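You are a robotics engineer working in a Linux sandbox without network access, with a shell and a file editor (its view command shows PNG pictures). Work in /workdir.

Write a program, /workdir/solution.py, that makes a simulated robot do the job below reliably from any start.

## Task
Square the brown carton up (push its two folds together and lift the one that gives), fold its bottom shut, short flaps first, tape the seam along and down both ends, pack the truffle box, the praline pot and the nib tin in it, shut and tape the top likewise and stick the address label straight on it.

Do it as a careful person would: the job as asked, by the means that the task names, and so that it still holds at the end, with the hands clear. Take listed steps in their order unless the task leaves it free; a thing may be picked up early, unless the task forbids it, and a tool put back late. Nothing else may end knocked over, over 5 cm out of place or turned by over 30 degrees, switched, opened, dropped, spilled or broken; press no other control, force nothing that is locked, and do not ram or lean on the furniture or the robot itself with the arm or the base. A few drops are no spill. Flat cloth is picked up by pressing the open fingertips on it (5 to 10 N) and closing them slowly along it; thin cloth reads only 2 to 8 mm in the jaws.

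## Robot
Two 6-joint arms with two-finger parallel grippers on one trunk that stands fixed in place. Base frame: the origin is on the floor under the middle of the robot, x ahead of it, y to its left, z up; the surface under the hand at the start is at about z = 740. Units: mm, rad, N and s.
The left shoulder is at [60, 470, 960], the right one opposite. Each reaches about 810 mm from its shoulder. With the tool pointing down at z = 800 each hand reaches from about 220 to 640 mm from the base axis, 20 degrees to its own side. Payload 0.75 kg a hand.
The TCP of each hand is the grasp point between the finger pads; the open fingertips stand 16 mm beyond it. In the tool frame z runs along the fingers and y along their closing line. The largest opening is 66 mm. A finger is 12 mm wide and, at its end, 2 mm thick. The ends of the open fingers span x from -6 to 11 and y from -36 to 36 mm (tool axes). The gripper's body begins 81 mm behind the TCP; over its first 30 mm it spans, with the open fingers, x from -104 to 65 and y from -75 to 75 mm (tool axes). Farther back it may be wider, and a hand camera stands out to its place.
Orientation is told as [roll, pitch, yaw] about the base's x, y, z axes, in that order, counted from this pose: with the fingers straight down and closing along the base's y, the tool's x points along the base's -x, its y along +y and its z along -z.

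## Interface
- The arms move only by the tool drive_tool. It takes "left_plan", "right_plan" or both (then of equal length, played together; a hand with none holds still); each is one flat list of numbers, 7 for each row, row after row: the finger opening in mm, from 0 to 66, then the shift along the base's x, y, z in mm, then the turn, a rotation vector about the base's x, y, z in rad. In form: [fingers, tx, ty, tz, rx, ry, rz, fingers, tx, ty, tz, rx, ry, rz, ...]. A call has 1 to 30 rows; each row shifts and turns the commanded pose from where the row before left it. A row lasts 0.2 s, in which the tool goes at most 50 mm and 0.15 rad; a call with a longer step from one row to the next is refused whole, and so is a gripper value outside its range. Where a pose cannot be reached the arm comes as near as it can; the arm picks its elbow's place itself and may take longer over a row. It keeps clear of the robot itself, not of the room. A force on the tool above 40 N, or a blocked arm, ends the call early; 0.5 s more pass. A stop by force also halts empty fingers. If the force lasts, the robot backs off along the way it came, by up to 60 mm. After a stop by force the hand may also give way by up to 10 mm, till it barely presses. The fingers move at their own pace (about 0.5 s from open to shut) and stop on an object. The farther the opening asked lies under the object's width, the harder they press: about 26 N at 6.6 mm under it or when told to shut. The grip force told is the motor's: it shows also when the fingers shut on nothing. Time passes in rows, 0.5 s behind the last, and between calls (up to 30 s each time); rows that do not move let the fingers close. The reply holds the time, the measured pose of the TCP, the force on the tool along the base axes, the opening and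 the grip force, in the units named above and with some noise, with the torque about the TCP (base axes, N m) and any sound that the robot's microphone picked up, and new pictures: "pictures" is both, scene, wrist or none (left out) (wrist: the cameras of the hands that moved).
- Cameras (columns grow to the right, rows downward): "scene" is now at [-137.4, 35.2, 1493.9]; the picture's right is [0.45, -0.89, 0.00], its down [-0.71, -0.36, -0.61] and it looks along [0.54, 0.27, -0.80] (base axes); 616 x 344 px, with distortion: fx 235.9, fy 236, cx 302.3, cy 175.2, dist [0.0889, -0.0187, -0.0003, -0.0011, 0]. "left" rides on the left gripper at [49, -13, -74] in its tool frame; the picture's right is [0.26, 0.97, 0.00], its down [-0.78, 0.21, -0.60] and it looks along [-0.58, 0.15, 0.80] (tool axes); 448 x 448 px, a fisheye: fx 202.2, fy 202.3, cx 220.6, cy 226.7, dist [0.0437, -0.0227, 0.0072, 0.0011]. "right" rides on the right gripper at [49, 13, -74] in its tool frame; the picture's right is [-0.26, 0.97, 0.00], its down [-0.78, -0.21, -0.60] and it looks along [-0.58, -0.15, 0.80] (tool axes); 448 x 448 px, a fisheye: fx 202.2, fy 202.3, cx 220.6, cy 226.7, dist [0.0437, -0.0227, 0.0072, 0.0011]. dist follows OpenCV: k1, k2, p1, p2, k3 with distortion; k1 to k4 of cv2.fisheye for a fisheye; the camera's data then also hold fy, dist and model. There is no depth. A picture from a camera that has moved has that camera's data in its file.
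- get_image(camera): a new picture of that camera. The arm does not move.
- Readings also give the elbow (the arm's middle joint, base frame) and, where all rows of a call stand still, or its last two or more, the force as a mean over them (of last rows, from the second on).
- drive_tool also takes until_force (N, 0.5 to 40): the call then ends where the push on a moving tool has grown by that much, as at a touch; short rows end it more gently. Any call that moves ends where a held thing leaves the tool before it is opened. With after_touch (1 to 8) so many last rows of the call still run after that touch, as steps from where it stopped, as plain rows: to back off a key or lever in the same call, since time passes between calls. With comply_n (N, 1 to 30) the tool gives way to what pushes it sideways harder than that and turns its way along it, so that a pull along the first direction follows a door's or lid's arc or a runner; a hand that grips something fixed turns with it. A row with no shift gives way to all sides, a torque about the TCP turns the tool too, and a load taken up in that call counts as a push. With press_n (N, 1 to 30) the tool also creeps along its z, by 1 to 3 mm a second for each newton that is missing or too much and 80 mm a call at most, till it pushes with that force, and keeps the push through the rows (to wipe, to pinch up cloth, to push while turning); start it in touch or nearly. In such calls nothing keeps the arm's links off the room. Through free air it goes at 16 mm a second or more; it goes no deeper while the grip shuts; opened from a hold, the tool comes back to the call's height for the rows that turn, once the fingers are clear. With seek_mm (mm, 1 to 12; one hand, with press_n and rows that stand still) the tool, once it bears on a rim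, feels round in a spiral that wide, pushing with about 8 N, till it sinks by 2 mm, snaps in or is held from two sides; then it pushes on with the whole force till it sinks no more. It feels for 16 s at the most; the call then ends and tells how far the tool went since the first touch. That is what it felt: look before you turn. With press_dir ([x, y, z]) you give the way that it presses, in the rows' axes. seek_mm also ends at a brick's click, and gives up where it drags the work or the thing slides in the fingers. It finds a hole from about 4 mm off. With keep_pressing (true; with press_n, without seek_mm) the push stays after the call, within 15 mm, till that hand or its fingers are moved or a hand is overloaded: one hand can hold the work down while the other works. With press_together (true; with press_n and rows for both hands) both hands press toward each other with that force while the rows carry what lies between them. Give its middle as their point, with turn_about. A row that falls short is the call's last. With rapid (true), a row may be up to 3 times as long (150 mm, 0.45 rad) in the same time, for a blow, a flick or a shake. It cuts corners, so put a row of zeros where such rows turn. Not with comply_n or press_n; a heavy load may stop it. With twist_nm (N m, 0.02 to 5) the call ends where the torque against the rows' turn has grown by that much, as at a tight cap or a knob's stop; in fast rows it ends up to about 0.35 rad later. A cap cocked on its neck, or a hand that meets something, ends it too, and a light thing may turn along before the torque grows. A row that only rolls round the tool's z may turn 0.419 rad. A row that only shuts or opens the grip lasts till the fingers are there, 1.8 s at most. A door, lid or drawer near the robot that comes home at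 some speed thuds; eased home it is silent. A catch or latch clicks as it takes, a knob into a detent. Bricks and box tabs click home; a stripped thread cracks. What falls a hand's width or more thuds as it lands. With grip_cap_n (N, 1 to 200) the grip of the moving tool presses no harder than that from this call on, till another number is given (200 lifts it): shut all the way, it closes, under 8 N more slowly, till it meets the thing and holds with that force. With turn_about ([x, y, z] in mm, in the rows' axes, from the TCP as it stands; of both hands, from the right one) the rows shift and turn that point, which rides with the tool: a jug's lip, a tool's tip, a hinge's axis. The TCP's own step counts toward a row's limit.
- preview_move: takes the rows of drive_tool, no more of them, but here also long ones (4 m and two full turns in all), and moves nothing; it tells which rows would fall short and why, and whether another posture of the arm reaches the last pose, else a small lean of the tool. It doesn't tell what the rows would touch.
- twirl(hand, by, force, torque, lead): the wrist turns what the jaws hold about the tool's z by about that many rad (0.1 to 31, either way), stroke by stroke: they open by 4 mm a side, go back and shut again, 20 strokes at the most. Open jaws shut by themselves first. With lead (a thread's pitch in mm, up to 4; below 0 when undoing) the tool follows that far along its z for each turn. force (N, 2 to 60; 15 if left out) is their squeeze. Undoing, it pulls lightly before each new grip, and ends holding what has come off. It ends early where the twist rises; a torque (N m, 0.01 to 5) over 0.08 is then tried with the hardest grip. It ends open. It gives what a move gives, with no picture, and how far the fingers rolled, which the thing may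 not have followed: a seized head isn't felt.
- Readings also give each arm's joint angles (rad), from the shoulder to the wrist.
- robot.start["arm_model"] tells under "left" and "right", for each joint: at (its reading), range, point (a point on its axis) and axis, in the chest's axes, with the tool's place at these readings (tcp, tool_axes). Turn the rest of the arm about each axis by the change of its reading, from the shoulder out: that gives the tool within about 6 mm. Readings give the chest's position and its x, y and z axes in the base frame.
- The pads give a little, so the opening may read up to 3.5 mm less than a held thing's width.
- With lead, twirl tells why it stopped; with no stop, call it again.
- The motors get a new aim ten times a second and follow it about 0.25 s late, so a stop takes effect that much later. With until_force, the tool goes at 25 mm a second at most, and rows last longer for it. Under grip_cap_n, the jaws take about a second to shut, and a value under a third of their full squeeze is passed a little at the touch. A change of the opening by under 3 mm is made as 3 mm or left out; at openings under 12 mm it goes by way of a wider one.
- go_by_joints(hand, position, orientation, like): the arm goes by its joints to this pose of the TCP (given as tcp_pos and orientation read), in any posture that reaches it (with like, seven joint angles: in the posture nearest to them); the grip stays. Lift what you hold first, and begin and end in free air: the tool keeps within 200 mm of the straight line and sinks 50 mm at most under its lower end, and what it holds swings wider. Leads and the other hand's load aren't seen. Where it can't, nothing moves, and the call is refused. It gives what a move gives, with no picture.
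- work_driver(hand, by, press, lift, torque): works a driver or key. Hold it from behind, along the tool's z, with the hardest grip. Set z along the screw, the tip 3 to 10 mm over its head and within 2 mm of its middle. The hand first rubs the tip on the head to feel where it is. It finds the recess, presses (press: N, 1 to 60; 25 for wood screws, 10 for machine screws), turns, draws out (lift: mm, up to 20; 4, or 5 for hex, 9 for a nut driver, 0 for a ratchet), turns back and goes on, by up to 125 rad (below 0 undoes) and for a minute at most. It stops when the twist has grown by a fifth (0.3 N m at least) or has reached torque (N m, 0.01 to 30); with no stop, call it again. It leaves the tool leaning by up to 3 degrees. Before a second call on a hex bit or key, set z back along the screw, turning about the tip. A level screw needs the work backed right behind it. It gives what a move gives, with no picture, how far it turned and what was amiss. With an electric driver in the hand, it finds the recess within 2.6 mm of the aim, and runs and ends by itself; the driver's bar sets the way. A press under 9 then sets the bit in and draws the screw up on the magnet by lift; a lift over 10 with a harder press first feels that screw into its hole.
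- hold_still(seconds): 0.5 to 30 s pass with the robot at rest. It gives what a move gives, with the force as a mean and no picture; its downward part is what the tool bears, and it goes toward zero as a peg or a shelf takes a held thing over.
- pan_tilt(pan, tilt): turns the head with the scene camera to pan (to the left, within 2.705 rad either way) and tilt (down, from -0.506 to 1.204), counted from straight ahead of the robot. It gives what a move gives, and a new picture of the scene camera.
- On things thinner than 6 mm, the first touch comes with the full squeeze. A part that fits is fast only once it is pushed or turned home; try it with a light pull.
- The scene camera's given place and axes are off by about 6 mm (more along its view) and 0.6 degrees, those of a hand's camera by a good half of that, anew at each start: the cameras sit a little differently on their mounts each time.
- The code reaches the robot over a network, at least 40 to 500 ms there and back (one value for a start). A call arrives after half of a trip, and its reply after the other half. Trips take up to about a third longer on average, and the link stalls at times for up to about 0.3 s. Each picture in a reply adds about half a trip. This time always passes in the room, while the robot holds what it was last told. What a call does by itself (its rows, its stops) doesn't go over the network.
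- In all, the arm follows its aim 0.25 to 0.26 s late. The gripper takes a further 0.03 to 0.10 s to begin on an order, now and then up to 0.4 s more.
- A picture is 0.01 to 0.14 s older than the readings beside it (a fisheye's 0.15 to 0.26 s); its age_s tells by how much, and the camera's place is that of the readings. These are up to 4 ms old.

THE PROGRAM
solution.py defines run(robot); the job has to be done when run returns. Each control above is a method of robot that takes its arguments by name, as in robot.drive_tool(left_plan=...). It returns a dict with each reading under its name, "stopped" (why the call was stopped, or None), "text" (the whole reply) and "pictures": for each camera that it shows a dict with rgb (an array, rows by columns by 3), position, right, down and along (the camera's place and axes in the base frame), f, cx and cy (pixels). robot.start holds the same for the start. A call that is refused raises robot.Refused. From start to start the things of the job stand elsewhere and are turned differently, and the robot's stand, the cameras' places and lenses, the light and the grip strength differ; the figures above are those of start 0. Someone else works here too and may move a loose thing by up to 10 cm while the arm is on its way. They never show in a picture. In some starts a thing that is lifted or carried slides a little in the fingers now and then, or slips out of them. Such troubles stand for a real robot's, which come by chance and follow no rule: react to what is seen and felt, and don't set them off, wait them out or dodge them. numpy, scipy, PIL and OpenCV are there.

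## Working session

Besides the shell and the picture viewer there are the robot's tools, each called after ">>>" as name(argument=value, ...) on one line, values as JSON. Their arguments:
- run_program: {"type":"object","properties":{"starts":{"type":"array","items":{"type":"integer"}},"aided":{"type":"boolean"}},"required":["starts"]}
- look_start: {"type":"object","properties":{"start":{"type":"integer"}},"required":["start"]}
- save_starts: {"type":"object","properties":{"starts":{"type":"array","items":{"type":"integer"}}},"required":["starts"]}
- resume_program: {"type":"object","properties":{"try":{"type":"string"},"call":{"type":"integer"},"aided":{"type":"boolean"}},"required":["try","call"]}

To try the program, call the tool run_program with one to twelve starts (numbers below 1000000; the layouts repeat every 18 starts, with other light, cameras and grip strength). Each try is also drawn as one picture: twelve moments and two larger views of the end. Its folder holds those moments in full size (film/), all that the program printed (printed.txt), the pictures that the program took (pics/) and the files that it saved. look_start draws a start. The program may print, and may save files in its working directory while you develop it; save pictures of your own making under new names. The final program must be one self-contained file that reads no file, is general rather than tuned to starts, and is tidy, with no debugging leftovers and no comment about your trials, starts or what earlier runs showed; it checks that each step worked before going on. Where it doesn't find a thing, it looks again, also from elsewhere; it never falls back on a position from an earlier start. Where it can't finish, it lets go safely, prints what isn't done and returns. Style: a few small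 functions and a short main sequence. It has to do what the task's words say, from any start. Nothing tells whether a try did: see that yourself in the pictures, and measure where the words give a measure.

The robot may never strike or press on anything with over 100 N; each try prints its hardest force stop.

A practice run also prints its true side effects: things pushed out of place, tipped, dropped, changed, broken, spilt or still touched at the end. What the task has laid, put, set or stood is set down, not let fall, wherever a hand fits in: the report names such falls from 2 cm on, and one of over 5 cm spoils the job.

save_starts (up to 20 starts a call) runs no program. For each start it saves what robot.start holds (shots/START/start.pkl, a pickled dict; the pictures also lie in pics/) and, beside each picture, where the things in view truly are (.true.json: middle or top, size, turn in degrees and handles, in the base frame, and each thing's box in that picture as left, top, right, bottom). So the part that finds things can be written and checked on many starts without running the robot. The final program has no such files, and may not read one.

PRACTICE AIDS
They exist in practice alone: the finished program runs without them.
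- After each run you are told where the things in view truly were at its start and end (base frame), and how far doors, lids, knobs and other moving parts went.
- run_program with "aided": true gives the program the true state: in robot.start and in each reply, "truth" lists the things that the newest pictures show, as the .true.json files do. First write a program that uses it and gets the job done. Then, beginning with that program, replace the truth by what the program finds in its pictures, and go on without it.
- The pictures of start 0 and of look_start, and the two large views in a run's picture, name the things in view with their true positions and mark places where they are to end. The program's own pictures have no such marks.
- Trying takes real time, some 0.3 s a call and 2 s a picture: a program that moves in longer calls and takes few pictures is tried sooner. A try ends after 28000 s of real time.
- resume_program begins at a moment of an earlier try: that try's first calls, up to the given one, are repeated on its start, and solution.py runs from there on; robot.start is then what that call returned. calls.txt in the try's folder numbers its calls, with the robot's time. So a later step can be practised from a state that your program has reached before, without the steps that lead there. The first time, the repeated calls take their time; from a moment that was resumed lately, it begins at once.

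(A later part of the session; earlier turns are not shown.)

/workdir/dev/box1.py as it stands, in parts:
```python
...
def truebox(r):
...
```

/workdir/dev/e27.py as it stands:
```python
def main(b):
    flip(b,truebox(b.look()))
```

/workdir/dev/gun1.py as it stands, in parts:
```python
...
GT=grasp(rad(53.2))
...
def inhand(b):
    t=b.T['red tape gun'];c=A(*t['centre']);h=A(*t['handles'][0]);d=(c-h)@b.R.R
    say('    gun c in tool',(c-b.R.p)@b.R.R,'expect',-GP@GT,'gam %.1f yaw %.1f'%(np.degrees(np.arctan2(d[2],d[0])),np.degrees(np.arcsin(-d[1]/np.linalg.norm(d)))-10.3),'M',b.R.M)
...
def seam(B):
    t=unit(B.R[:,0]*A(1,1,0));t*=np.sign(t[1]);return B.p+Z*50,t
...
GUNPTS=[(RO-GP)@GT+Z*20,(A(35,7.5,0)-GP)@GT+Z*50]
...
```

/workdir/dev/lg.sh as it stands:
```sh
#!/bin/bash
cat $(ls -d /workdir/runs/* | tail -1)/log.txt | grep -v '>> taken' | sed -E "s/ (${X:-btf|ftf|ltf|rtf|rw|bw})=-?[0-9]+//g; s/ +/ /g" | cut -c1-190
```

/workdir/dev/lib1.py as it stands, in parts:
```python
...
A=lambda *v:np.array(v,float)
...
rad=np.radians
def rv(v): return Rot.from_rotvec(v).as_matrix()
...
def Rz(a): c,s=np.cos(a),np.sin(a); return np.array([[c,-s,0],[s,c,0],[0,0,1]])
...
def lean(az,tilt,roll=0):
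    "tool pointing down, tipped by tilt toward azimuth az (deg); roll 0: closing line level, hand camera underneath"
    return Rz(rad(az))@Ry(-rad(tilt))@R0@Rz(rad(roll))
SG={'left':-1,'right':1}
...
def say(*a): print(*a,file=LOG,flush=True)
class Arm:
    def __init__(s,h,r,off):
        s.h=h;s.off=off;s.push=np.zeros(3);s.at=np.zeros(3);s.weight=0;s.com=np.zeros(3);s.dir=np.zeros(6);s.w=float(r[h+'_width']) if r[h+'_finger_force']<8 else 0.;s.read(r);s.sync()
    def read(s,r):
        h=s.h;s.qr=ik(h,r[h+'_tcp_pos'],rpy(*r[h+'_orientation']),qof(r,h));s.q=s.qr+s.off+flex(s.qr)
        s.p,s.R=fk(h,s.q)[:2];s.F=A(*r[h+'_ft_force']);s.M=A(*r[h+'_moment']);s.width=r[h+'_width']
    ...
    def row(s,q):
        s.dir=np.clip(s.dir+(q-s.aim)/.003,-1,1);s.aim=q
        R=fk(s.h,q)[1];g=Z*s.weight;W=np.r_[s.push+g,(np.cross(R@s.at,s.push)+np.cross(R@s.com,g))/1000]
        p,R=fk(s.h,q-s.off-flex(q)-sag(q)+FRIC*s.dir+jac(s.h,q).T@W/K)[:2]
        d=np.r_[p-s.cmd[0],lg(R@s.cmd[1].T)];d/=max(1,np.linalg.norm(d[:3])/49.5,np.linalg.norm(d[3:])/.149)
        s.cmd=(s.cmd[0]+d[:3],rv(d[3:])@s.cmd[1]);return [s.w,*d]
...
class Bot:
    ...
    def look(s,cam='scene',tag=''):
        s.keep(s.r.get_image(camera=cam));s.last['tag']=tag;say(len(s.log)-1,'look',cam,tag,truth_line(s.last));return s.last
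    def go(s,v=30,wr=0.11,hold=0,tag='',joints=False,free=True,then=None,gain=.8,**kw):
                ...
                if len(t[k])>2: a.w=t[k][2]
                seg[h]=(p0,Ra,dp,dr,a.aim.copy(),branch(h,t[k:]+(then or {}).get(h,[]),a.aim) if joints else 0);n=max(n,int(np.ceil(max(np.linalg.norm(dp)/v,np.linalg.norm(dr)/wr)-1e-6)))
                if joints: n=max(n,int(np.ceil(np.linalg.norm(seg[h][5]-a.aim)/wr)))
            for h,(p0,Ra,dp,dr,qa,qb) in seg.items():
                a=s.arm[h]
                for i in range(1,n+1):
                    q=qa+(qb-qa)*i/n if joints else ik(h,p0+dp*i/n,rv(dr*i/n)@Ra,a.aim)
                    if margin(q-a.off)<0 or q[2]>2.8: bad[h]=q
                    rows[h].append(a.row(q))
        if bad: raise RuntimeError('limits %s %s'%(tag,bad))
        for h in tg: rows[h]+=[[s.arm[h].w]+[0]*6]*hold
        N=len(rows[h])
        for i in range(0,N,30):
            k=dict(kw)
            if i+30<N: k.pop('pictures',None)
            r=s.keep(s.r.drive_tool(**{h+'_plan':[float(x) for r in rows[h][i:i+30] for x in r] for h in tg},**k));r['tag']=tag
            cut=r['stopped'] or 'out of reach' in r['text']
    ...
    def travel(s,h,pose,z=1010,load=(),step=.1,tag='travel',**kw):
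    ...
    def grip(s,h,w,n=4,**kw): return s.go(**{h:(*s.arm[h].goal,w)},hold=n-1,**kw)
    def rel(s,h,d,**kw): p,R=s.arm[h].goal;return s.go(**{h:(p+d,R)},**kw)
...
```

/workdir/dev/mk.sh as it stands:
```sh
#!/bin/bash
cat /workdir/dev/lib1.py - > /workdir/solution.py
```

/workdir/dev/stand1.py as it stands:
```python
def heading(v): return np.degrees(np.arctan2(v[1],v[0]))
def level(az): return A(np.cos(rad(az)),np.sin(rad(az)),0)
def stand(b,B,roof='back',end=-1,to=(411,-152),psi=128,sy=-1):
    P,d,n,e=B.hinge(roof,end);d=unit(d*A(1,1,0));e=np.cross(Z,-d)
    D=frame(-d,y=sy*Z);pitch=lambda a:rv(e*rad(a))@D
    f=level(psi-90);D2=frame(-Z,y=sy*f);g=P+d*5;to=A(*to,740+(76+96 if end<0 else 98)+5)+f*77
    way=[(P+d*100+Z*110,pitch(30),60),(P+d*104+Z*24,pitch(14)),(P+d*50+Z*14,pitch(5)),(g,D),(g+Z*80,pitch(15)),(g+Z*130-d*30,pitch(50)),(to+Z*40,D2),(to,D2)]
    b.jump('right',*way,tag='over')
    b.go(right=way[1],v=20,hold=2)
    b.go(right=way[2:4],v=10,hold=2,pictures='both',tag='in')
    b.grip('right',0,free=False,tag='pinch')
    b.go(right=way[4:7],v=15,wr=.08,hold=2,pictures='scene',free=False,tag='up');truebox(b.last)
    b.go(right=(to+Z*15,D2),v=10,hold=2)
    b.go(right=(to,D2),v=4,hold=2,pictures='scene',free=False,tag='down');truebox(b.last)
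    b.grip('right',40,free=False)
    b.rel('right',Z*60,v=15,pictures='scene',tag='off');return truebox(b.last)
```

```bash
cd /workdir
cat > dev/e28.py <<'EOF'
def main(b):
    def trial(tr,tl,azl,wl,f,pt=0):
        B=truebox(b.look());c,t=seam(B);p0=c-Z*63;n=np.cross(t,Z);say('TRIAL',tr,tl,azl,wl,f,pt)
        def both(p,gap=0):
            R=lean(heading(t),tr);L=lean(heading(-t)+azl,tl)
            return {'right':(p-t*(114+gap+6*np.cos(rad(tr)))-R@A(2,0,16),R,50),'left':(p+t*(114+gap+2)-L@A(0,0,16),L,wl)}
        def go(*x,F=0,**k):
            for h in SG: b.arm[h].push=t*SG[h]*F;b.arm[h].at=A(2,0,0)
            b.go(**both(*x),**{'v':8,'free':False,'hold':1,'pictures':'scene',**k})
            if k.get('tag'): truebox(b.last)
        for h in SG: b.go(**{h:both(p0,35)[h]},joints=True,hold=1)
        go(p0,20,free=True,hold=2,pictures='none');go(p0,6,free=True,v=5,pictures='none');go(p0,v=3,pictures='none')
        k=dict(press_n=pt,press_together=True) if pt else {}
        go(p0,F=f/2,hold=2,pictures='none');go(p0,F=f,hold=10 if pt else 2,tag='sq',**k)
        go(p0+Z*15,F=f,v=5,tag='lift',**k);go(p0+Z*15+t*10,F=f,v=4,tag='along',**k);go(p0+Z*15+n*15,F=f,v=4,tag='across',**k);go(p0+Z*15,F=f,v=4,tag='back',**k)
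        go(p0,F=f,v=4,pictures='none',**k);go(p0,F=f/2,pictures='none');go(p0,pictures='none');go(p0,30,free=True,pictures='none')
    c,t=seam(truebox(b.look()));b.travel('left',(c+t*170-Z*30,lean(-82,55),0),z=950)
    trial(50,55,-30,0,10);trial(85,80,0,50,7);trial(50,55,-30,0,0,5)
EOF
sed -i "s/if cut or 'press_n' in kw: a.sync(True)/if cut: a.sync(True)/" dev/lib1.py
cat dev/box1.py dev/stand1.py dev/fold1.py dev/gun1.py dev/e28.py | dev/mk.sh && Q=1 python3 dev/dry.py 042 13 2>&1 | awk 'NR%5==0' | tail -12;  python3 dev/dry.py 042 13 2>&1 | tail -3
```

```text
      q [ 0.93  0.48  1.93  1.91  0.45 -2.27] [ 0.14  0.86  1.11  0.74  1.66 -2.2 ]
      q [ 0.93  0.56  1.77  1.75  0.43 -2.09] [ 0.2   0.81  1.23  0.76  1.58 -2.2 ]
      q [ 0.93  0.56  1.77  1.75  0.43 -2.09] [ 0.2   0.81  1.23  0.76  1.58 -2.2 ]
      q [ 1.19  0.64  2.1   0.3  -1.01 -0.12] [ 0.07  1.2   0.85  1.2   2.02 -2.17]
      q [ 1.16  0.69  1.96  0.29 -0.92 -0.14] [ 0.12  1.13  1.02  1.19  1.95 -2.24]
      q [ 1.16  0.69  1.96  0.29 -0.92 -0.14] [ 0.12  1.13  1.02  1.19  1.95 -2.24]
      q [ 0.93  0.48  1.93 -1.23 -0.45  0.88] [ 0.14  0.86  1.11  0.74  1.66 -2.2 ]
      q [ 0.93  0.56  1.77 -1.39 -0.43  1.05] [ 0.2   0.81  1.23  0.76  1.58 -2.2 ]
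      q [ 0.93  0.56  1.77 -1.39 -0.43  1.05] [ 0.2   0.81  1.23  0.76  1.58 -2.2 ]
ok
```

```bash
cd /workdir && sed -i 's/for h in SG: b.go(\*\*{h:both(p0,35)\[h\]},joints=True,hold=1)/b.go(**both(p0,30),hold=1,wr=.05)/; s/trial(85,80,0,50,7)/trial(82,80,0,50,7)/; s/    trial(50,55,-30,0,10)/    b.travel("right",(c-t*170-Z*30,lean(heading(t),50)),z=950);trial(50,55,-30,0,10)/' dev/e28.py
cat dev/box1.py dev/stand1.py dev/fold1.py dev/gun1.py dev/e28.py | dev/mk.sh && Q=1 python3 dev/dry.py 042 13 2>&1 | awk 'NR%5==0' | tail -12;  python3 dev/dry.py 042 13 2>&1 | tail -3
```

```text
      q [ 0.95  0.4   1.96  1.87  0.41 -2.18] [ 0.13  0.84  1.08  0.74  1.7  -2.17]
      q [ 0.93  0.56  1.77  1.75  0.43 -2.09] [ 0.2   0.81  1.23  0.76  1.58 -2.2 ]
      q [ 0.93  0.53  1.77  1.67  0.43 -2.  ] [ 0.2   0.78  1.22  0.77  1.6  -2.18]
Traceback (most recent call last):
  File "/workdir/solution.py", line 131, in go
    if bad: raise RuntimeError('limits %s %s'%(tag,bad))
            ^^^^^^^^^^^^^^^^^^^^^^^^^^^^^^^^^^^^^^^^^^^^
RuntimeError: limits  {'left': array([ 1.18,  0.65,  2.08,  3.44,  1.  , -3.26])}
```

```bash
cd /workdir && sed -i 's/trial(82,80,0,50,7)/trial(82,82,-22,0,7)/' dev/e28.py
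cat dev/box1.py dev/stand1.py dev/fold1.py dev/gun1.py dev/e28.py | dev/mk.sh && python3 dev/dry.py 042 13 2>&1 | tail -3
```

```text
ok
```

>>> resume_program(try="042_start0", call=160, aided=true)

```text
start 0: the program ran to its end; ended at 469 s after 51 calls; force stops 0; side effects: none; picture: runs/045_start0/film.png
truly, at the start (base frame, mm): truffle box middle [578.0, 88.0, 757.0], turned 3.0 degrees; brown carton inside top [438.0, -55.0, 818.0], turned -90.0 degrees; praline pot middle [405.0, 134.0, 773.0], turned 6.0 degrees; nib tin middle [380.0, 346.0, 776.0], turned 5.0 degrees; address label middle [615.0, 200.0, 815.0], turned -90.0 degrees; brown carton left bottom flap middle [398.0, -20.0, 748.0], turned to 0.0 degrees (shut 90.0, open 0.0); brown carton front bottom flap middle [394.0, -55.0, 742.0], turned to 0.0 degrees (shut 90.0, open 0.0); brown carton back bottom flap middle [394.0, -205.0, 751.0], turned to 0.0 degrees (shut 90.0, open 0.0); brown carton left wall middle [480.0, -20.0, 748.0], turned to 2.0 degrees (shut 90.0, open 0.0); brown carton back wall middle [480.0, -205.0, 751.0], turned to 178.0 degrees (shut 90.0, open 0.0); brown carton left top flap middle [562.0, -20.0, 748.0], turned to 0.0 degrees (shut 90.0, open 0.0); brown carton front top flap middle [566.0, -55.0, 742.0], turned to 0.0 degrees (shut 90.0, open 0.0)
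truly, at the end (base frame, mm): brown carton middle [336.0, -173.0, 864.0], turned -51.0 degrees; truffle box middle [578.0, 88.0, 757.0], turned 3.0 degrees; brown carton inside top [396.0, -126.0, 906.0], turned -51.0 degrees; praline pot middle [405.0, 134.0, 773.0], turned 6.0 degrees; nib tin middle [380.0, 346.0, 776.0], turned 5.0 degrees; address label middle [615.0, 200.0, 815.0], turned -90.0 degrees; brown carton right wall middle [466.0, -213.0, 864.0], turned to 89.5 degrees (shut 90.0, open 0.0); brown carton left wall middle [327.0, -38.0, 864.0], turned to 89.5 degrees (shut 90.0, open 0.0); brown carton right bottom flap middle [443.0, -184.0, 908.0], turned to 89.9 degrees (shut 90.0, open 0.0); brown carton left bottom flap middle [350.0, -69.0, 908.0], turned to 89.9 degrees (shut 90.0, open 0.0); brown carton right top flap middle [466.0, -214.0, 782.0], turned to 0.0 degrees (shut 90.0, open 0.0); brown carton left top flap middle [327.0, -38.0, 782.0], turned to -0.0 degrees (shut 90.0, open 0.0); brown carton back bottom flap middle [427.0, -102.0, 912.0], turned to 90.2 degrees (shut 90.0, open 0.0); brown carton front bottom flap middle [366.0, -150.0, 912.0], turned to 90.2 degrees (shut 90.0, open 0.0); brown carton back wall middle [457.0, -79.0, 864.0], turned to 90.5 degrees (shut 90.0, open 0.0); brown carton back top flap middle [457.0, -79.0, 778.0], turned to 0.7 degrees (shut 90.0, open 0.0)
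truly, parts that move: brown carton left bottom flap turns from 90 (shut) to 0 (open) degrees: 0 at the start, 0 to 90 on the way, 89.9 at the end; brown carton front bottom flap turns from 90 (shut) to 0 (open) degrees: 0 at the start, 0 to 90.2 on the way, 90.2 at the end; brown carton back bottom flap turns from 90 (shut) to 0 (open) degrees: 0 at the start, 0 to 90.3 on the way, 90.2 at the end; brown carton left wall turns from 90 (shut) to 0 (open) degrees: 2 at the start, 2 to 89.5 on the way, 89.5 at the end; brown carton back wall turns from 90 (shut) to 0 (open) degrees: 178 at the start, 90.5 to 178 on the way, 90.5 at the end; brown carton left top flap turns from 90 (shut) to 0 (open) degrees: 0 at the start, 0 to 0 on the way, -0 at the end; brown carton front top flap turns from 90 (shut) to 0 (open) degrees: 0 at the start, 0 to 0 on the way, 0 at the end; brown carton right wall turns from 90 (shut) to 0 (open) degrees: 89.5 at the start, 89.5 to 89.5 on the way, 89.5 at the end
```

```bash
cd /workdir && X='btf|ftf|ltf|rtf|rw|bw|lw|lbf|rbf|fbf|bbf' dev/lg.sh | grep -E 'TRIAL|box|sq|lift|along|across|back|>>|Error' | cut -c1-140 | sed 's/ th 90.*//'
```

```text
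 box [ 407. -140. 864.] a [-0.6 0.8 -0. ] c [ 0. 0. -1.]
 box [ 407. -140. 864.] a [-0.6 0.8 -0. ] c [-0. -0. -1.]
TRIAL 50 55 -30 0 10 0
13 sq t414 L [338 -34 860] e[ 1.6 -0.4 -0.3] 1.3d F[-13 19 5] w0.0 R [ 486 -238 872] e[1.3 5. 9.2] 3.0d F[ 13 -16 -3] w49.7 |
 box [ 404. -135. 864.] a [-0.59 0.8 -0. ] c [ 0. -0. -1.]
14 lift t416 L [337 -34 871] e[ 1.5 -0. -4.5] 2.0d F[-8 9 -7] w0.0 R [ 487 -236 887] e[2.4 6.2 9.6] 3.5d F[ 12 -14 -4] w49.7 |
 box [ 403. -134. 878.] a [-0.59 0.81 -0.02] c [ 0.02 -0.01 -1. ]
15 along t417 L [333 -25 871] e[ 2.8 0.6 -4.2] 1.8d F[-3 5 -6] w0.0 R [ 481 -229 889] e[ 2.4 5.7 10.7] 3.6d F[ 19 -12 -3] w49.7 |
 box [ 398. -126. 878.] a [-0.59 0.81 -0.03] c [ 0.03 -0.01 -1. ]
16 across t419 L [345 -23 871] e[-3.2 1.7 -4.4] 2.1d F[-18 21 1] w0.0 R [ 496 -224 889] e[ 0. 10. 11.6] 3.9d F[ 3 -17 2] w49.7 |
 box [ 411. -123. 879.] a [-0.6 0.8 -0.04] c [ 0.02 -0.03 -1. ]
17 back t420 L [336 -31 871] e[-0.3 2.9 -4. ] 1.8d F[-13 21 1] w0.0 R [ 485 -233 889] e[ 1.3 9.6 10.9] 3.7d F[ 22 -14 -2] w49.7 |
 box [ 402. -131. 879.] a [-0.6 0.8 -0.03] c [ 0.02 -0.02 -1. ]
 box [ 403. -131. 864.] a [-0.6 0.8 0. ] c [-0. -0. -1.]
TRIAL 82 82 -22 0 7 0
28 sq t435 L [332 -23 853] e[ 2.5 -0.1 -0.1] 0.7d F[-9 12 2] w0.0 R [ 482 -232 857] e[-0.1 3.2 1.8] 0.2d F[10 -9 -4] w49.9 |
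 box [ 401. -126. 865.] a [-0.61 0.79 -0.01] c [ 0.01 -0.01 -1. ]
29 lift t436 L [332 -24 866] e[ 3.2 -0.2 -2.5] 1.1d F[-3 4 -8] w0.0 R [ 483 -232 871] e[1. 3.1 1.2] 0.2d F[18 -8 -6] w49.9 |
 box [ 401. -126. 878.] a [-0.61 0.79 -0.02] c [ 0.01 -0.01 -1. ]
30 along t438 L [328 -16 868] e[ 5.1 -0.3 -0.1] 1.3d F[-2 2 -6] w0.0 R [ 478 -225 872] e[1.3 1.8 1.5] 0.4d F[17 -7 -5] w49.9 |
 box [ 396. -118. 880.] a [-0.6 0.8 -0.01] c [ 0.01 -0. -1. ]
31 across t440 L [341 -13 867] e[ 0.2 1.1 -0.8] 1.5d F[-13 14 3] w0.0 R [ 493 -221 875] e[-1.6 5.1 4.3] 0.4d F[-4 -9 3] w49.9 |
 box [ 411. -115. 881.] a [-0.61 0.79 -0.02] c [ 0.02 -0.01 -1. ]
32 back t441 L [330 -23 867] e[ 0.8 0.4 -1.2] 1.3d F[-11 14 3] w0.0 R [ 482 -230 871] e[-0.6 4.8 1.1] 0.5d F[18 -6 -5] w49.9 |
 box [ 399. -124. 879.] a [-0.62 0.79 -0.01] c [ 0.01 -0.01 -1. ]
 box [ 399. -126. 864.] a [-0.62 0.79 0. ] c [-0. -0. -1.]
TRIAL 50 55 -30 0 0 5
43 sq t458 L [331 -30 857] e[ 4.5 -8.8 -3.3] 0.6d F[-8 13 3] w0.0 R [ 480 -234 862] e[ 0.8 -6.4 -0.6] 1.9d F[14 -4 -4] w49.7 |
 box [ 401. -128. 864.] a [-0.6 0.8 0. ] c [ 0. 0. -1.]
44 lift t459 L [331 -33 868] e[ 4.8 -10.9 -7. ] 1.3d F[-5 8 -5] w0.0 R [ 481 -235 878] e[ 2.4 -7.7 0.7] 2.4d F[12 -5 -4] w49.7 |
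 box [ 402. -130. 866.] a [-0.6 0.8 0.02] c [-0.01 0.02 -1. ]
45 along t460 L [329 -30 869] e[ 9. -15.9 -5.8] 0.7d F[ 0 -1 -5] w0.0 R [ 477 -234 876] e[ 4.7 -14.2 -1.8] 3.5d F[14 -6 -4] w49.7 |
 box [ 398. -129. 867.] a [-0.58 0.81 0.03] c [-0.02 0.02 -1. ]
46 across t462 L [344 -27 870] e[ 5.9 -14.2 -4.7] 1.0d F[-8 11 2] w0.0 R [ 493 -230 877] e[ 2.6 -11.7 -0.3] 2.9d F[-4 -8 1] w49.7 |
 box [ 414. -125. 867.] a [-0.59 0.81 0.03] c [-0.02 0.03 -1. ]
47 back t464 L [331 -36 870] e[ 5.1 -14.6 -4.7] 1.1d F[-9 12 3] w0.0 R [ 482 -239 876] e[ 3. -11.4 -1.8] 2.8d F[16 -6 -3] w49.7 |
 box [ 401. -134. 867.] a [-0.59 0.81 0.03] c [-0.02 0.03 -1. ]
```

```bash
cd /workdir && cat > dev/flip1.py <<'EOF'
def flip(b,B,to=(411,-152),psi=128,mid=114,f=10,sg=-1,w=50):
    c,t=seam(B);p0=c-Z*63;a0=heading(t);p1=A(400,-135,892);p2=A(*to,803)
    def both(p,az,tilt,turn,gap=0):
        t=level(az);R=rv(t*rad(turn)*sg)@lean(az,tilt if turn<90 else 180-tilt,180);L=lean(-84,max(55,tilt-25))
        return {'right':(p-t*(114+gap+6*np.cos(rad(tilt)))-R@A(2,0,16),R,w),'left':(p+t*(116+gap)-L@A(0,0,16),L,0)}
    def go(*way,**k):
        for h in SG: b.arm[h].push=level(way[-1][1])*SG[h]*F;b.arm[h].at=A(2,0,-20)
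        P=[both(*x) for x in way];b.go(**{h:[p[h] for p in P] for h in SG},**{'v':6,'wr':.08,'free':False,'hold':1,'pictures':'scene' if k.get('tag') else 'none',**k})
        if k.get('tag'): truebox(b.last)
    F=0
    for h in SG: b.travel(h,both(p0+Z*20,a0,60,0,35)[h],z=950)
    go((p0,a0,60,0,20),free=True,hold=2);go((p0,a0,60,0,6),free=True,v=5);go((p0,a0,60,0),v=3)
    for F in(f/2,f): go((p0,a0,60,0),hold=2)
    go((p0+Z*15,a0,60,0),v=5,tag='lift')
    for k in np.linspace(0,1,4)[1:]: go((p1*k+(p0+Z*15)*(1-k),mid*k+a0*(1-k),60+30*k,0),tag='yaw')
    for k in(45,90,135,180): go((p1,mid,90,k),wr=.12,tag='turn%d'%k)
    assert DRY or truebox(b.last).R[2,2]>.5
    for k in np.linspace(0,1,4)[1:]: go((p1*(1-k)+(p2+Z*25)*k,mid*(1-k)+psi*k,90-35*min(1,k*1.3),180),tag='back')
    go((p2,psi,55,180),v=4,tag='down')
    for F in(f/2,0): go((p2,psi,55,180),hold=2)
    go((p2+Z*10,psi,55,180,25));go((p2+Z*150,psi,55,180,45),v=20,free=True,tag='off')
    return truebox(b.last)
def putback(b):
    G=Rz(rad(10));g=A(504,-466,769)+G@A(-42,-19,-2);D=G@GT
    b.travel('right',(g+Z*120,D),z=900,load=GUNPTS,step=.07)
    b.go(right=(g+Z*30,D),v=15,hold=2,pictures='both');inhand(b)
    b.go(right=(g+Z*8,D),v=5,hold=2)
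    b.go(right=(g-Z*2,D),v=3,hold=2,free=False,tag='down')
    b.R.weight=0;b.grip('right',50,free=False)
    b.rel('right',Z*80,v=10,hold=1,pictures='both',tag='off');say(b.T['red tape gun'])
EOF
cat dev/box1.py dev/stand1.py dev/fold1.py dev/gun1.py dev/flip1.py dev/e27.py | dev/mk.sh && Q=1 python3 dev/dry.py 042 13 2>&1 | awk 'NR%3==0' | tail -12;  python3 dev/dry.py 042 13 2>&1 | tail -1
```

```text
      q [ 0.92  0.44  1.92  1.78  0.45 -2.13] [ 0.01  1.03  0.52  0.77  2.05 -1.99]
      q [ 0.92  0.44  1.92  1.78  0.45 -2.13] [0.11 0.93 1.03 0.87 1.79 0.95]
      q [ 0.92  0.56  1.77  1.73  0.44 -2.08] [0.16 0.9  1.16 0.88 1.69 0.91]
      q [ 0.92  0.53  1.76  1.65  0.44 -1.99] [0.16 0.88 1.16 0.89 1.71 0.93]
      q [ 0.84  0.5   1.86  1.96  0.61 -2.33] [0.07 0.87 1.51 1.31 1.81 0.73]
      q [ 0.84  0.5   1.86  1.96  0.61 -2.33] [ 0.07  0.87  1.5   1.32  1.81 -1.62]
      q [ 0.91  0.58  1.74  1.7   0.45 -2.06] [ 0.14  0.84  1.28  0.9   1.62 -2.26]
      q [ 0.94  0.7   1.7   1.9   0.45 -2.26] [ 0.16  0.97  1.14  0.8   1.62 -2.29]
      q [ 0.94  0.28  1.84  1.28  0.44 -1.57] [ 0.09  0.84  0.85  0.84  1.95 -2.02]
ok
```

>>> resume_program(try="042_start0", call=160, aided=true)

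```text
start 0: the program ran to its end; ended at 447 s after 28 calls; force stops 0; side effects: none; picture: runs/046_start0/film.png
truly, at the start (base frame, mm): truffle box middle [578.0, 88.0, 757.0], turned 3.0 degrees; brown carton inside top [438.0, -55.0, 818.0], turned -90.0 degrees; praline pot middle [405.0, 134.0, 773.0], turned 6.0 degrees; nib tin middle [380.0, 346.0, 776.0], turned 5.0 degrees; address label middle [615.0, 200.0, 815.0], turned -90.0 degrees; brown carton left bottom flap middle [398.0, -20.0, 748.0], turned to 0.0 degrees (shut 90.0, open 0.0); brown carton front bottom flap middle [394.0, -55.0, 742.0], turned to 0.0 degrees (shut 90.0, open 0.0); brown carton back bottom flap middle [394.0, -205.0, 751.0], turned to 0.0 degrees (shut 90.0, open 0.0); brown carton left wall middle [480.0, -20.0, 748.0], turned to 2.0 degrees (shut 90.0, open 0.0); brown carton back wall middle [480.0, -205.0, 751.0], turned to 178.0 degrees (shut 90.0, open 0.0); brown carton left top flap middle [562.0, -20.0, 748.0], turned to 0.0 degrees (shut 90.0, open 0.0); brown carton front top flap middle [566.0, -55.0, 742.0], turned to 0.0 degrees (shut 90.0, open 0.0)
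truly, at the end (base frame, mm): brown carton middle [416.0, -65.0, 790.0], turned -70.0 degrees; truffle box middle [578.0, 88.0, 757.0], turned 3.0 degrees; brown carton inside top [344.0, -91.0, 748.0], turned -70.0 degrees; praline pot middle [405.0, 134.0, 773.0], turned 6.0 degrees; nib tin middle [380.0, 346.0, 776.0], turned 5.0 degrees; address label middle [615.0, 200.0, 815.0], turned -90.0 degrees; brown carton left top flap middle [318.0, -19.0, 851.0], turned to 63.9 degrees (shut 90.0, open 0.0); brown carton back top flap middle [272.0, -119.0, 876.0], turned to 0.7 degrees (shut 90.0, open 0.0); brown carton front top flap middle [415.0, -66.0, 876.0], turned to 1.4 degrees (shut 90.0, open 0.0); brown carton left wall middle [306.0, 13.0, 790.0], turned to 89.5 degrees (shut 90.0, open 0.0); brown carton right top flap middle [380.0, -191.0, 872.0], turned to 10.4 degrees (shut 90.0, open 0.0); brown carton back wall middle [272.0, -119.0, 790.0], turned to 90.5 degrees (shut 90.0, open 0.0); brown carton left bottom flap middle [319.0, -23.0, 746.0], turned to 89.9 degrees (shut 90.0, open 0.0); brown carton right wall middle [382.0, -197.0, 790.0], turned to 89.5 degrees (shut 90.0, open 0.0); brown carton back bottom flap middle [308.0, -106.0, 742.0], turned to 90.2 degrees (shut 90.0, open 0.0); brown carton front bottom flap middle [380.0, -78.0, 742.0], turned to 90.2 degrees (shut 90.0, open 0.0)
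truly, parts that move: brown carton left bottom flap turns from 90 (shut) to 0 (open) degrees: 0 at the start, 0 to 90 on the way, 89.9 at the end; brown carton front bottom flap turns from 90 (shut) to 0 (open) degrees: 0 at the start, 0 to 90.2 on the way, 90.2 at the end; brown carton back bottom flap turns from 90 (shut) to 0 (open) degrees: 0 at the start, 0 to 90.3 on the way, 90.2 at the end; brown carton left wall turns from 90 (shut) to 0 (open) degrees: 2 at the start, 2 to 89.5 on the way, 89.5 at the end; brown carton back wall turns from 90 (shut) to 0 (open) degrees: 178 at the start, 90.5 to 178 on the way, 90.5 at the end; brown carton left top flap turns from 90 (shut) to 0 (open) degrees: 0 at the start, 0 to 111.5 on the way, 63.9 at the end; brown carton front top flap turns from 90 (shut) to 0 (open) degrees: 0 at the start, 0 to 2.3 on the way, 1.4 at the end; brown carton right wall turns from 90 (shut) to 0 (open) degrees: 89.5 at the start, 89.5 to 89.5 on the way, 89.5 at the end
```

```bash
cd /workdir && X='btf|ftf|ltf|rtf|rw|bw|lw|lbf|rbf|fbf|bbf' dev/lg.sh | grep -E 'box|lift|yaw|turn|back|down|off|>>|Error' | cut -c1-140 | sed 's/ th 90.*//'; tail -1 $(ls -d runs/* | tail -1)/calls.txt
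```

```text
 box [ 407. -140. 864.] a [-0.6 0.8 -0. ] c [ 0. 0. -1.]
13 lift t420 L [338 -33 870] e[ 1.6 0.2 -5.2] 1.8d F[-7 10 -7] w0.0 R [ 487 -241 880] e[0.8 4.2 7.4] 2.2d F[ 14 -14 -3] w49.7 |
 box [ 403. -134. 877.] a [-0.6 0.8 -0.03] c [ 0.02 -0.02 -1. ]
14 yaw t422 L [340 -29 877] e[-1.4 -1.9 -7.2] 1.4d F[-5 6 -7] w0.0 R [ 477 -245 884] e[1.5 4.1 6.2] 1.2d F[ 18 -14 -3] w49.7 |
 box [ 398. -134. 885.] a [-0.54 0.84 -0.04] c [ 0.03 -0.02 -1. ]
15 yaw t423 L [347 -22 888] e[ 0.6 -0.6 -4.7] 1.5d F[-4 8 -6] w0.0 R [ 465 -249 888] e[0.9 3. 3.7] 0.6d F[ 15 -15 -3] w49.7 |
 box [ 393. -134. 888.] a [-0.48 0.88 -0.07] c [ 0.04 -0.06 -1. ]
16 yaw t424 L [353 -16 900] e[ 1.4 -1.3 1.3] 1.3d F[-7 14 3] w0.0 R [ 453 -252 890] e[ 0.4 1.6 -0.4] 0.5d F[ 8 -16 1] w49.7 |
 box [ 389. -133. 899.] a [-0.42 0.91 -0.01] c [-0. -0.01 -1. ]
17 turn45 t426 L [353 -16 900] e[ 1.5 -1.2 1. ] 1.5d F[-5 13 3] w0.0 R [ 454 -252 889] e[-0.5 1.2 -1.1] 0.4d F[ 4 -15 0] w49.7 |
 box [ 387. -134. 887.] a [-0.41 0.91 -0.01] c [ 0.64 0.28 -0.71]
18 turn90 t429 L [353 -16 899] e[ 1.2 -1.2 0.4] 1.5d F[-6 14 2] w0.0 R [ 455 -251 891] e[ 0.2 1.9 -0.8] 0.9d F[ 6 -15 -2] w49.7 |
 box [ 393. -132. 878.] a [-0.41 0.91 -0.02] c [ 0.91 0.41 -0.02]
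19 turn135 t431 L [352 -16 899] e[ 1.1 -1. -0.1] 1.6d F[-6 14 2] w0.0 R [ 453 -252 894] e[-0.9 1.4 0.5] 0.8d F[ 9 -14 -4] w49.7 |
 box [ 402. -127. 876.] a [-0.4 0.92 -0.01] c [0.65 0.3 0.7 ]
20 turn180 t433 L [352 -15 898] e[ 1.1 -0.7 -0.7] 1.6d F[-7 14 2] w0.0 R [ 452 -252 895] e[-1. 1.7 0.8] 0.8d F[ 13 -15 -6] w49.7 |
 box [ 411. -123. 883.] a [-0.4 0.92 -0. ] c [0.01 0.01 1. ]
 box [ 411. -123. 883.] a [-0.4 0.92 -0. ] c [0.01 0.01 1. ]
21 back t435 L [347 -26 879] e[ 0.4 0.2 -1.2] 1.6d F[-12 19 2] w0.0 R [ 467 -250 881] e[1.1 4.7 4.3] 1.7d F[ 8 -13 -3] w49.7 |
 box [ 418. -126. 860.] a [-0.46 0.88 -0.05] c [-0.02 0.05 1. ]
22 back t437 L [355 -38 872] e[12.8 -1.6 13.5] 3.5d F[-6 11 7] w0.0 R [ 467 -223 872] e[-11.4 32.3 12.5] 4.2d F[ 4 -6 0] w49.7 |
 box [ 410. -116. 790.] a [-0.55 0.84 0. ] c [0. 0. 1.]
23 back t438 L [358 -48 855] e[19.9 -0.7 18. ] 4.2d F[-4 8 8] w0.0 R [ 478 -218 858] e[-12.5 36.2 19.6] 5.3d F[-3 -8 10] w49.4 |
 box [ 410. -112. 790.] a [-0.57 0.82 0. ] c [0. 0. 1.]
24 down t441 L [364 -48 836] e[26. -0.5 24. ] 5.4d F[-8 13 16] w0.0 R [ 480 -224 824] e[-10.3 30.3 10.1] 3.9d F[ 1 -8 2] w49.7 |
 box [ 408. -110. 790.] a [-0.57 0.82 0. ] c [0. 0. 1.]
28 off t447 L [311 -12 965] e[ 0.1 -0.3 2.5] 0.5d F[ 1 -1 -4] w0.0 R [ 518 -287 965] e[-0.2 2. 1.3] 0.4d F[ 0 1 -2] w49.7 |
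 box [344. -92. 790.] a [-0.34 0.94 -0. ] c [-0. 0. 1.]
 box [344. -92. 790.] a [-0.34 0.94 -0. ] c [-0. 0. 1.]
188 447.3 s drive_tool
```

```bash
cd /workdir
python3 - <<'EOF'
s=open('dev/lib1.py').read()
s=s.replace("s.dir=np.clip(s.dir+(q-s.aim)/.003,-1,1)","s.dir=np.clip(s.dir+(q-s.aim)/s.soft,-1,1)").replace("s.h=h;s.off=off;","s.h=h;s.soft=.003;s.off=off;")
s=s.replace("                    rows[h].append(a.row(q))","                    if len(tg[h][k])>3: a.push=a.push+(tg[h][k][3]-a.push)/(n-i+1)\n                    rows[h].append(a.row(q))")
open('dev/lib1.py','w').write(s)
s=open('dev/flip1.py').read()
s=s.replace("R@A(2,0,16),R,w)","R@A(2,0,16),R,w,t*F)").replace("L@A(0,0,16),L,0)","L@A(0,0,16),L,0,-t*F)").replace("b.arm[h].push=level(way[-1][1])*SG[h]*F;b.arm[h].at=A(2,0,-20)","b.arm[h].soft=.1 if F else .003;b.arm[h].at=A(2,0,-20)")
s=s.replace("{'v':6,'wr':.08,","{'v':2.5 if F else 6,'wr':.02 if F else .08,").replace("v=5,tag='lift'","tag='lift'").replace("v=4,tag='down'","tag='down'").replace("lean(-84,max(55,tilt-25))","lean(-81,60)")
s=s.replace("tag='back')","tag='back');assert DRY or truebox(b.last).p[2]>800")
open('dev/flip1.py','w').write(s)
EOF
cat dev/box1.py dev/stand1.py dev/fold1.py dev/gun1.py dev/flip1.py dev/e27.py | dev/mk.sh && Q=1 python3 dev/dry.py 042 13 2>&1 | awk 'NR%6==0' | tail -12;  python3 dev/dry.py 042 13 2>&1 | tail -1
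```

```text
      q [ 0.93  0.44  1.98  2.13  0.49 -2.44] [0.11 0.93 1.03 0.87 1.79 0.95]
      q [ 0.93  0.53  1.83  2.02  0.47 -2.33] [0.16 0.88 1.16 0.89 1.71 0.93]
      q [ 0.87  0.47  1.84  1.85  0.48 -2.18] [ 0.07  0.87  1.5   1.32  1.81 -1.62]
      q [ 0.94  0.72  1.76  2.22  0.52 -2.54] [ 0.16  0.97  1.14  0.8   1.62 -2.29]
ok
```

>>> resume_program(try="042_start0", call=160, aided=true)

```text
start 0: the program ran to its end; ended at 446 s after 22 calls; force stops 0; side effects: order box left top is still touched; order box right top is still touched; picture: runs/047_start0/film.png
truly, at the start (base frame, mm): truffle box middle [578.0, 88.0, 757.0], turned 3.0 degrees; brown carton inside top [438.0, -55.0, 818.0], turned -90.0 degrees; praline pot middle [405.0, 134.0, 773.0], turned 6.0 degrees; nib tin middle [380.0, 346.0, 776.0], turned 5.0 degrees; address label middle [615.0, 200.0, 815.0], turned -90.0 degrees; brown carton left bottom flap middle [398.0, -20.0, 748.0], turned to 0.0 degrees (shut 90.0, open 0.0); brown carton front bottom flap middle [394.0, -55.0, 742.0], turned to 0.0 degrees (shut 90.0, open 0.0); brown carton back bottom flap middle [394.0, -205.0, 751.0], turned to 0.0 degrees (shut 90.0, open 0.0); brown carton left wall middle [480.0, -20.0, 748.0], turned to 2.0 degrees (shut 90.0, open 0.0); brown carton back wall middle [480.0, -205.0, 751.0], turned to 178.0 degrees (shut 90.0, open 0.0); brown carton left top flap middle [562.0, -20.0, 748.0], turned to 0.0 degrees (shut 90.0, open 0.0); brown carton front top flap middle [566.0, -55.0, 742.0], turned to 0.0 degrees (shut 90.0, open 0.0)
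truly, at the end (base frame, mm): brown carton middle [469.0, -72.0, 790.0], turned -57.0 degrees; truffle box middle [578.0, 88.0, 757.0], turned 3.0 degrees; praline pot middle [405.0, 134.0, 773.0], turned 6.0 degrees; nib tin middle [380.0, 346.0, 776.0], turned 5.0 degrees; address label middle [615.0, 200.0, 815.0], turned -90.0 degrees; brown carton left top flap middle [359.0, -42.0, 862.0], turned to 43.3 degrees (shut 90.0, open 0.0); brown carton right top flap middle [459.0, -197.0, 870.0], turned to 19.5 degrees (shut 90.0, open 0.0); brown carton right wall middle [466.0, -208.0, 790.0], turned to 89.5 degrees (shut 90.0, open 0.0); brown carton left wall middle [345.0, -20.0, 790.0], turned to 89.5 degrees (shut 90.0, open 0.0); brown carton back top flap middle [341.0, -156.0, 876.0], turned to 0.6 degrees (shut 90.0, open 0.0); brown carton front top flap middle [469.0, -72.0, 876.0], turned to 0.6 degrees (shut 90.0, open 0.0); brown carton right bottom flap middle [445.0, -176.0, 746.0], turned to 89.9 degrees (shut 90.0, open 0.0); brown carton left bottom flap middle [366.0, -52.0, 746.0], turned to 89.9 degrees (shut 90.0, open 0.0); brown carton back wall middle [341.0, -156.0, 790.0], turned to 90.5 degrees (shut 90.0, open 0.0); brown carton back bottom flap middle [373.0, -135.0, 742.0], turned to 90.2 degrees (shut 90.0, open 0.0); brown carton front bottom flap middle [437.0, -93.0, 742.0], turned to 90.2 degrees (shut 90.0, open 0.0)
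truly, parts that move: brown carton left bottom flap turns from 90 (shut) to 0 (open) degrees: 0 at the start, 0 to 90 on the way, 89.9 at the end; brown carton front bottom flap turns from 90 (shut) to 0 (open) degrees: 0 at the start, 0 to 90.2 on the way, 90.2 at the end; brown carton back bottom flap turns from 90 (shut) to 0 (open) degrees: 0 at the start, 0 to 90.3 on the way, 90.2 at the end; brown carton left wall turns from 90 (shut) to 0 (open) degrees: 2 at the start, 2 to 89.5 on the way, 89.5 at the end; brown carton back wall turns from 90 (shut) to 0 (open) degrees: 178 at the start, 90.5 to 178 on the way, 90.5 at the end; brown carton left top flap turns from 90 (shut) to 0 (open) degrees: 0 at the start, 0 to 43.3 on the way, 43.3 at the end; brown carton front top flap turns from 90 (shut) to 0 (open) degrees: 0 at the start, 0 to 0.8 on the way, 0.6 at the end; brown carton right wall turns from 90 (shut) to 0 (open) degrees: 89.5 at the start, 89.5 to 89.5 on the way, 89.5 at the end
```

```bash
cd /workdir && X='btf|ftf|ltf|rtf|rw|bw|lw|lbf|rbf|fbf|bbf' dev/lg.sh | grep -E 'box|lift|yaw|turn|back|down|off|>>|Error' | cut -c1-140 | sed 's/ th 90.*//'; tail -1 $(ls -d runs/* | tail -1)/calls.txt
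```

```text
 box [ 407. -140. 864.] a [-0.6 0.8 -0. ] c [ 0. 0. -1.]
13 lift t421 L [336 -31 857] e[ 0.4 1.5 -17.3] 2.9d F[-8 11 -7] w0.0 R [ 486 -238 880] e[0.4 7.4 7.9] 2.4d F[ 14 -11 -3] w49.7 |
 box [ 402. -131. 872.] a [-0.6 0.8 -0.08] c [ 0.05 -0.06 -1. ]
14 yaw t424 L [340 -28 868] e[ 0.1 -1.4 -14.2] 2.2d F[-5 7 -7] w0.0 R [ 478 -244 886] e[2.5 5.5 7.7] 1.5d F[ 18 -14 -2] w49.7 |
 box [ 401. -132. 872.] a [-0.54 0.84 -0.08] c [ 0.05 -0.07 -1. ]
15 yaw t427 L [347 -21 880] e[ 1.7 -0.4 -11. ] 2.2d F[-4 8 -8] w0.0 R [ 466 -248 889] e[1.1 3.7 4.5] 1.0d F[ 15 -15 -3] w49.7 |
 box [ 396. -133. 873.] a [-0.47 0.88 -0.09] c [ 0.04 -0.08 -1. ]
16 yaw t430 L [350 -17 891] e[-0.4 -1.5 -9.5] 2.0d F[-4 12 -6] w0.0 R [ 454 -251 894] e[0.9 2.7 3.7] 1.0d F[ 12 -16 -2] w49.7 |
 box [ 392. -132. 886.] a [-0.42 0.91 -0.05] c [ 0.01 -0.05 -1. ]
17 turn45 t432 L [351 -17 892] e[ 0.3 -1.3 -7.6] 1.9d F[-5 12 -6] w0.0 R [ 454 -251 895] e[-0.2 2.1 4.1] 0.5d F[ 8 -16 -2] w49.7 |
 box [ 396. -130. 885.] a [-0.41 0.91 -0.02] c [ 0.64 0.28 -0.72]
18 turn90 t434 L [351 -17 893] e[ 0.7 -1.2 -6.6] 1.9d F[-5 12 -5] w0.0 R [ 454 -251 896] e[-0.9 1.6 3.5] 0.3d F[ 4 -15 -1] w49.7 |
 box [ 403. -127. 883.] a [-0.41 0.91 -0.02] c [ 0.91 0.41 -0.02]
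19 turn135 t437 L [351 -17 894] e[ 0.8 -1.6 -5.6] 1.8d F[-5 12 -5] w0.0 R [ 454 -252 898] e[0.1 1.6 4.1] 0.4d F[ 8 -15 -3] w49.7 |
 box [ 409. -124. 889.] a [-0.41 0.91 -0.02] c [0.65 0.3 0.7 ]
20 turn180 t439 L [351 -17 895] e[ 0.8 -1.8 -5.1] 1.7d F[-5 12 -4] w0.0 R [ 453 -252 897] e[0.2 1.4 3.1] 0.3d F[ 9 -16 -4] w49.7 |
 box [ 410. -124. 896.] a [-0.4 0.92 -0.02] c [0. 0.02 1. ]
 box [ 410. -124. 896.] a [-0.4 0.92 -0.02] c [0. 0.02 1. ]
21 back t442 L [348 -26 885] e[ 2.2 -0.8 6.6] 1.7d F[-9 18 3] w0.0 R [ 468 -252 883] e[1.8 3.4 5.7] 1.7d F[ 6 -15 -3] w49.7 |
 box [ 416. -128. 876.] a [-0.47 0.88 -0.03] c [-0.01 0.02 1. ]
 box [ 416. -128. 876.] a [-0.47 0.88 -0.03] c [-0.01 0.02 1. ]
22 back t446 L [354 -39 875] e[12.7 -3.6 17.9] 3.4d F[-4 7 8] w0.0 R [ 466 -221 871] e[-12.2 33.8 11.7] 4.3d F[ 4 -5 -1] w49.7 |
 box [ 405. -114. 790.] a [-0.54 0.84 0. ] c [0. 0. 1.]
 box [ 405. -114. 790.] a [-0.54 0.84 0. ] c [0. 0. 1.]
Traceback (most recent call last):
AssertionError
182 446.1 s drive_tool
```

```bash
cd /workdir
cat > dev/e28.py <<'EOF'
def main(b):
    def trial(tr,tl,azl,wl,f=10):
        B=truebox(b.look());c,t=seam(B);p0=c-Z*63;say('TRIAL',tr,tl,azl,wl,f)
        def both(p,gap=0):
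            R=lean(heading(t),tr);L=lean(heading(-t)+azl,tl)
            return {'right':(p-t*(114+gap+6*np.cos(rad(tr)))-R@A(2,0,16),R,50),'left':(p+t*(114+gap+2)-L@A(0,0,16),L,wl)}
        def go(*x,F=0,**k):
            for h in SG: b.arm[h].push=t*SG[h]*F;b.arm[h].at=A(2,0,-20)
            b.go(**both(*x),**{'v':8,'free':False,'hold':1,'pictures':'scene' if k.get('tag') else 'none',**k})
            if k.get('tag'):
                B=truebox(b.last);a=B.R[2,0]*np.sign(B.R[1,0])*114;say('ENDS F',F,'L %.0f R %.0f'%(B.p[2]+a-864,B.p[2]-a-864),b.L.F,b.R.F);return B.p[2]
        b.go(**both(p0,30),hold=1,wr=.05)
        go(p0,20,free=True,hold=2);go(p0,6,free=True,v=5);go(p0,v=3)
        go(p0,F=f/2,hold=2);go(p0,F=f,hold=2)
        go(p0+Z*18,F=f,v=4,tag='lift')
        for F in (8,6,5,4,3,2,1):
            if go(p0+Z*18,F=F,tag='x',hold=2)<866 and not DRY: break
        go(p0);go(p0,30,free=True)
    c,t=seam(truebox(b.look()));b.travel('left',(c+t*170-Z*30,lean(-82,55),0),z=950)
    b.travel("right",(c-t*170-Z*30,lean(heading(t),50)),z=950)
    trial(60,60,-29,0);trial(84,60,-29,0);trial(84,82,-20,0);trial(60,82,-20,0)
EOF
cat dev/box1.py dev/stand1.py dev/fold1.py dev/gun1.py dev/e28.py | dev/mk.sh && python3 dev/dry.py 042 13 2>&1 | tail -3
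```

```text
ok
```

>>> resume_program(try="042_start0", call=160, aided=true)

```text
start 0: the program ran to its end; ended at 444 s after 36 calls; force stops 0; side effects: none; picture: runs/048_start0/film.png
truly, at the start (base frame, mm): truffle box middle [578.0, 88.0, 757.0], turned 3.0 degrees; brown carton inside top [438.0, -55.0, 818.0], turned -90.0 degrees; praline pot middle [405.0, 134.0, 773.0], turned 6.0 degrees; nib tin middle [380.0, 346.0, 776.0], turned 5.0 degrees; address label middle [615.0, 200.0, 815.0], turned -90.0 degrees; brown carton left bottom flap middle [398.0, -20.0, 748.0], turned to 0.0 degrees (shut 90.0, open 0.0); brown carton front bottom flap middle [394.0, -55.0, 742.0], turned to 0.0 degrees (shut 90.0, open 0.0); brown carton back bottom flap middle [394.0, -205.0, 751.0], turned to 0.0 degrees (shut 90.0, open 0.0); brown carton left wall middle [480.0, -20.0, 748.0], turned to 2.0 degrees (shut 90.0, open 0.0); brown carton back wall middle [480.0, -205.0, 751.0], turned to 178.0 degrees (shut 90.0, open 0.0); brown carton left top flap middle [562.0, -20.0, 748.0], turned to 0.0 degrees (shut 90.0, open 0.0); brown carton front top flap middle [566.0, -55.0, 742.0], turned to 0.0 degrees (shut 90.0, open 0.0)
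truly, at the end (base frame, mm): brown carton middle [338.0, -179.0, 864.0], turned -52.0 degrees; truffle box middle [578.0, 88.0, 757.0], turned 3.0 degrees; brown carton inside top [399.0, -132.0, 906.0], turned -52.0 degrees; praline pot middle [405.0, 134.0, 773.0], turned 6.0 degrees; nib tin middle [380.0, 346.0, 776.0], turned 5.0 degrees; address label middle [615.0, 200.0, 815.0], turned -90.0 degrees; brown carton left wall middle [330.0, -44.0, 864.0], turned to 89.5 degrees (shut 90.0, open 0.0); brown carton right wall middle [468.0, -220.0, 864.0], turned to 89.5 degrees (shut 90.0, open 0.0); brown carton right top flap middle [468.0, -221.0, 782.0], turned to -0.0 degrees (shut 90.0, open 0.0); brown carton left top flap middle [330.0, -44.0, 782.0], turned to 0.0 degrees (shut 90.0, open 0.0); brown carton left bottom flap middle [354.0, -75.0, 908.0], turned to 89.9 degrees (shut 90.0, open 0.0); brown carton right bottom flap middle [445.0, -190.0, 908.0], turned to 89.9 degrees (shut 90.0, open 0.0); brown carton back bottom flap middle [430.0, -109.0, 912.0], turned to 90.2 degrees (shut 90.0, open 0.0); brown carton back wall middle [460.0, -85.0, 864.0], turned to 90.5 degrees (shut 90.0, open 0.0); brown carton front bottom flap middle [368.0, -156.0, 912.0], turned to 90.2 degrees (shut 90.0, open 0.0); brown carton back top flap middle [460.0, -86.0, 778.0], turned to 0.8 degrees (shut 90.0, open 0.0)
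truly, parts that move: brown carton left bottom flap turns from 90 (shut) to 0 (open) degrees: 0 at the start, 0 to 90 on the way, 89.9 at the end; brown carton front bottom flap turns from 90 (shut) to 0 (open) degrees: 0 at the start, 0 to 90.2 on the way, 90.2 at the end; brown carton back bottom flap turns from 90 (shut) to 0 (open) degrees: 0 at the start, 0 to 90.3 on the way, 90.2 at the end; brown carton left wall turns from 90 (shut) to 0 (open) degrees: 2 at the start, 2 to 89.5 on the way, 89.5 at the end; brown carton back wall turns from 90 (shut) to 0 (open) degrees: 178 at the start, 90.5 to 178 on the way, 90.5 at the end; brown carton left top flap turns from 90 (shut) to 0 (open) degrees: 0 at the start, 0 to 0 on the way, 0 at the end; brown carton front top flap turns from 90 (shut) to 0 (open) degrees: 0 at the start, 0 to 0 on the way, 0 at the end; brown carton right wall turns from 90 (shut) to 0 (open) degrees: 89.5 at the start, 89.5 to 89.5 on the way, 89.5 at the end
```

```bash
cd /workdir && dev/lg.sh | grep -E 'TRIAL|ENDS|>>|Error' | cut -c1-140
```

```text
TRIAL 60 60 -29 0 10
ENDS F 10 L 13 R 15 [-7.7 11.1 -6.8] [ 11.5 -12.5 -4.3]
ENDS F 8 L 14 R 15 [-6.2 9. -6.4] [ 9.2 -10.8 -3.8]
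ENDS F 6 L 0 R -0 [-3.6 4.7 -6.2] [16. -7.3 -3. ]
TRIAL 84 60 -29 0 10
ENDS F 10 L 14 R 19 [-7.4 11.5 -6.3] [ 19.3 -11.9 -5.9]
ENDS F 8 L 17 R 20 [-5. 8.5 -4.6] [13.1 -9.7 -4.6]
ENDS F 6 L 17 R 20 [-3.9 6.5 -7.4] [15.6 -7. -5.8]
ENDS F 5 L 3 R 20 [-2.7 4.1 -4.3] [ 8.8 -5.6 -4.9]
ENDS F 4 L 4 R 20 [-2.1 1. -4.7] [ 5.8 -4.8 -4. ]
ENDS F 3 L -1 R 20 [-0.9 1.6 -5.9] [ 6.9 -3.2 -4.9]
ENDS F 2 L -1 R 20 [ 0.1 0.2 -5.4] [10.8 -2.3 -5.4]
ENDS F 1 L -2 R 19 [-0.4 0.6 -5. ] [10.2 -0.3 -4.8]
TRIAL 84 82 -20 0 10
 if bad: raise RuntimeError('limits %s %s'%(tag,bad))
RuntimeError: limits {'left': array([ 1. , 0.66, 2.12, 2.85, 1.08, -3.04])}
```

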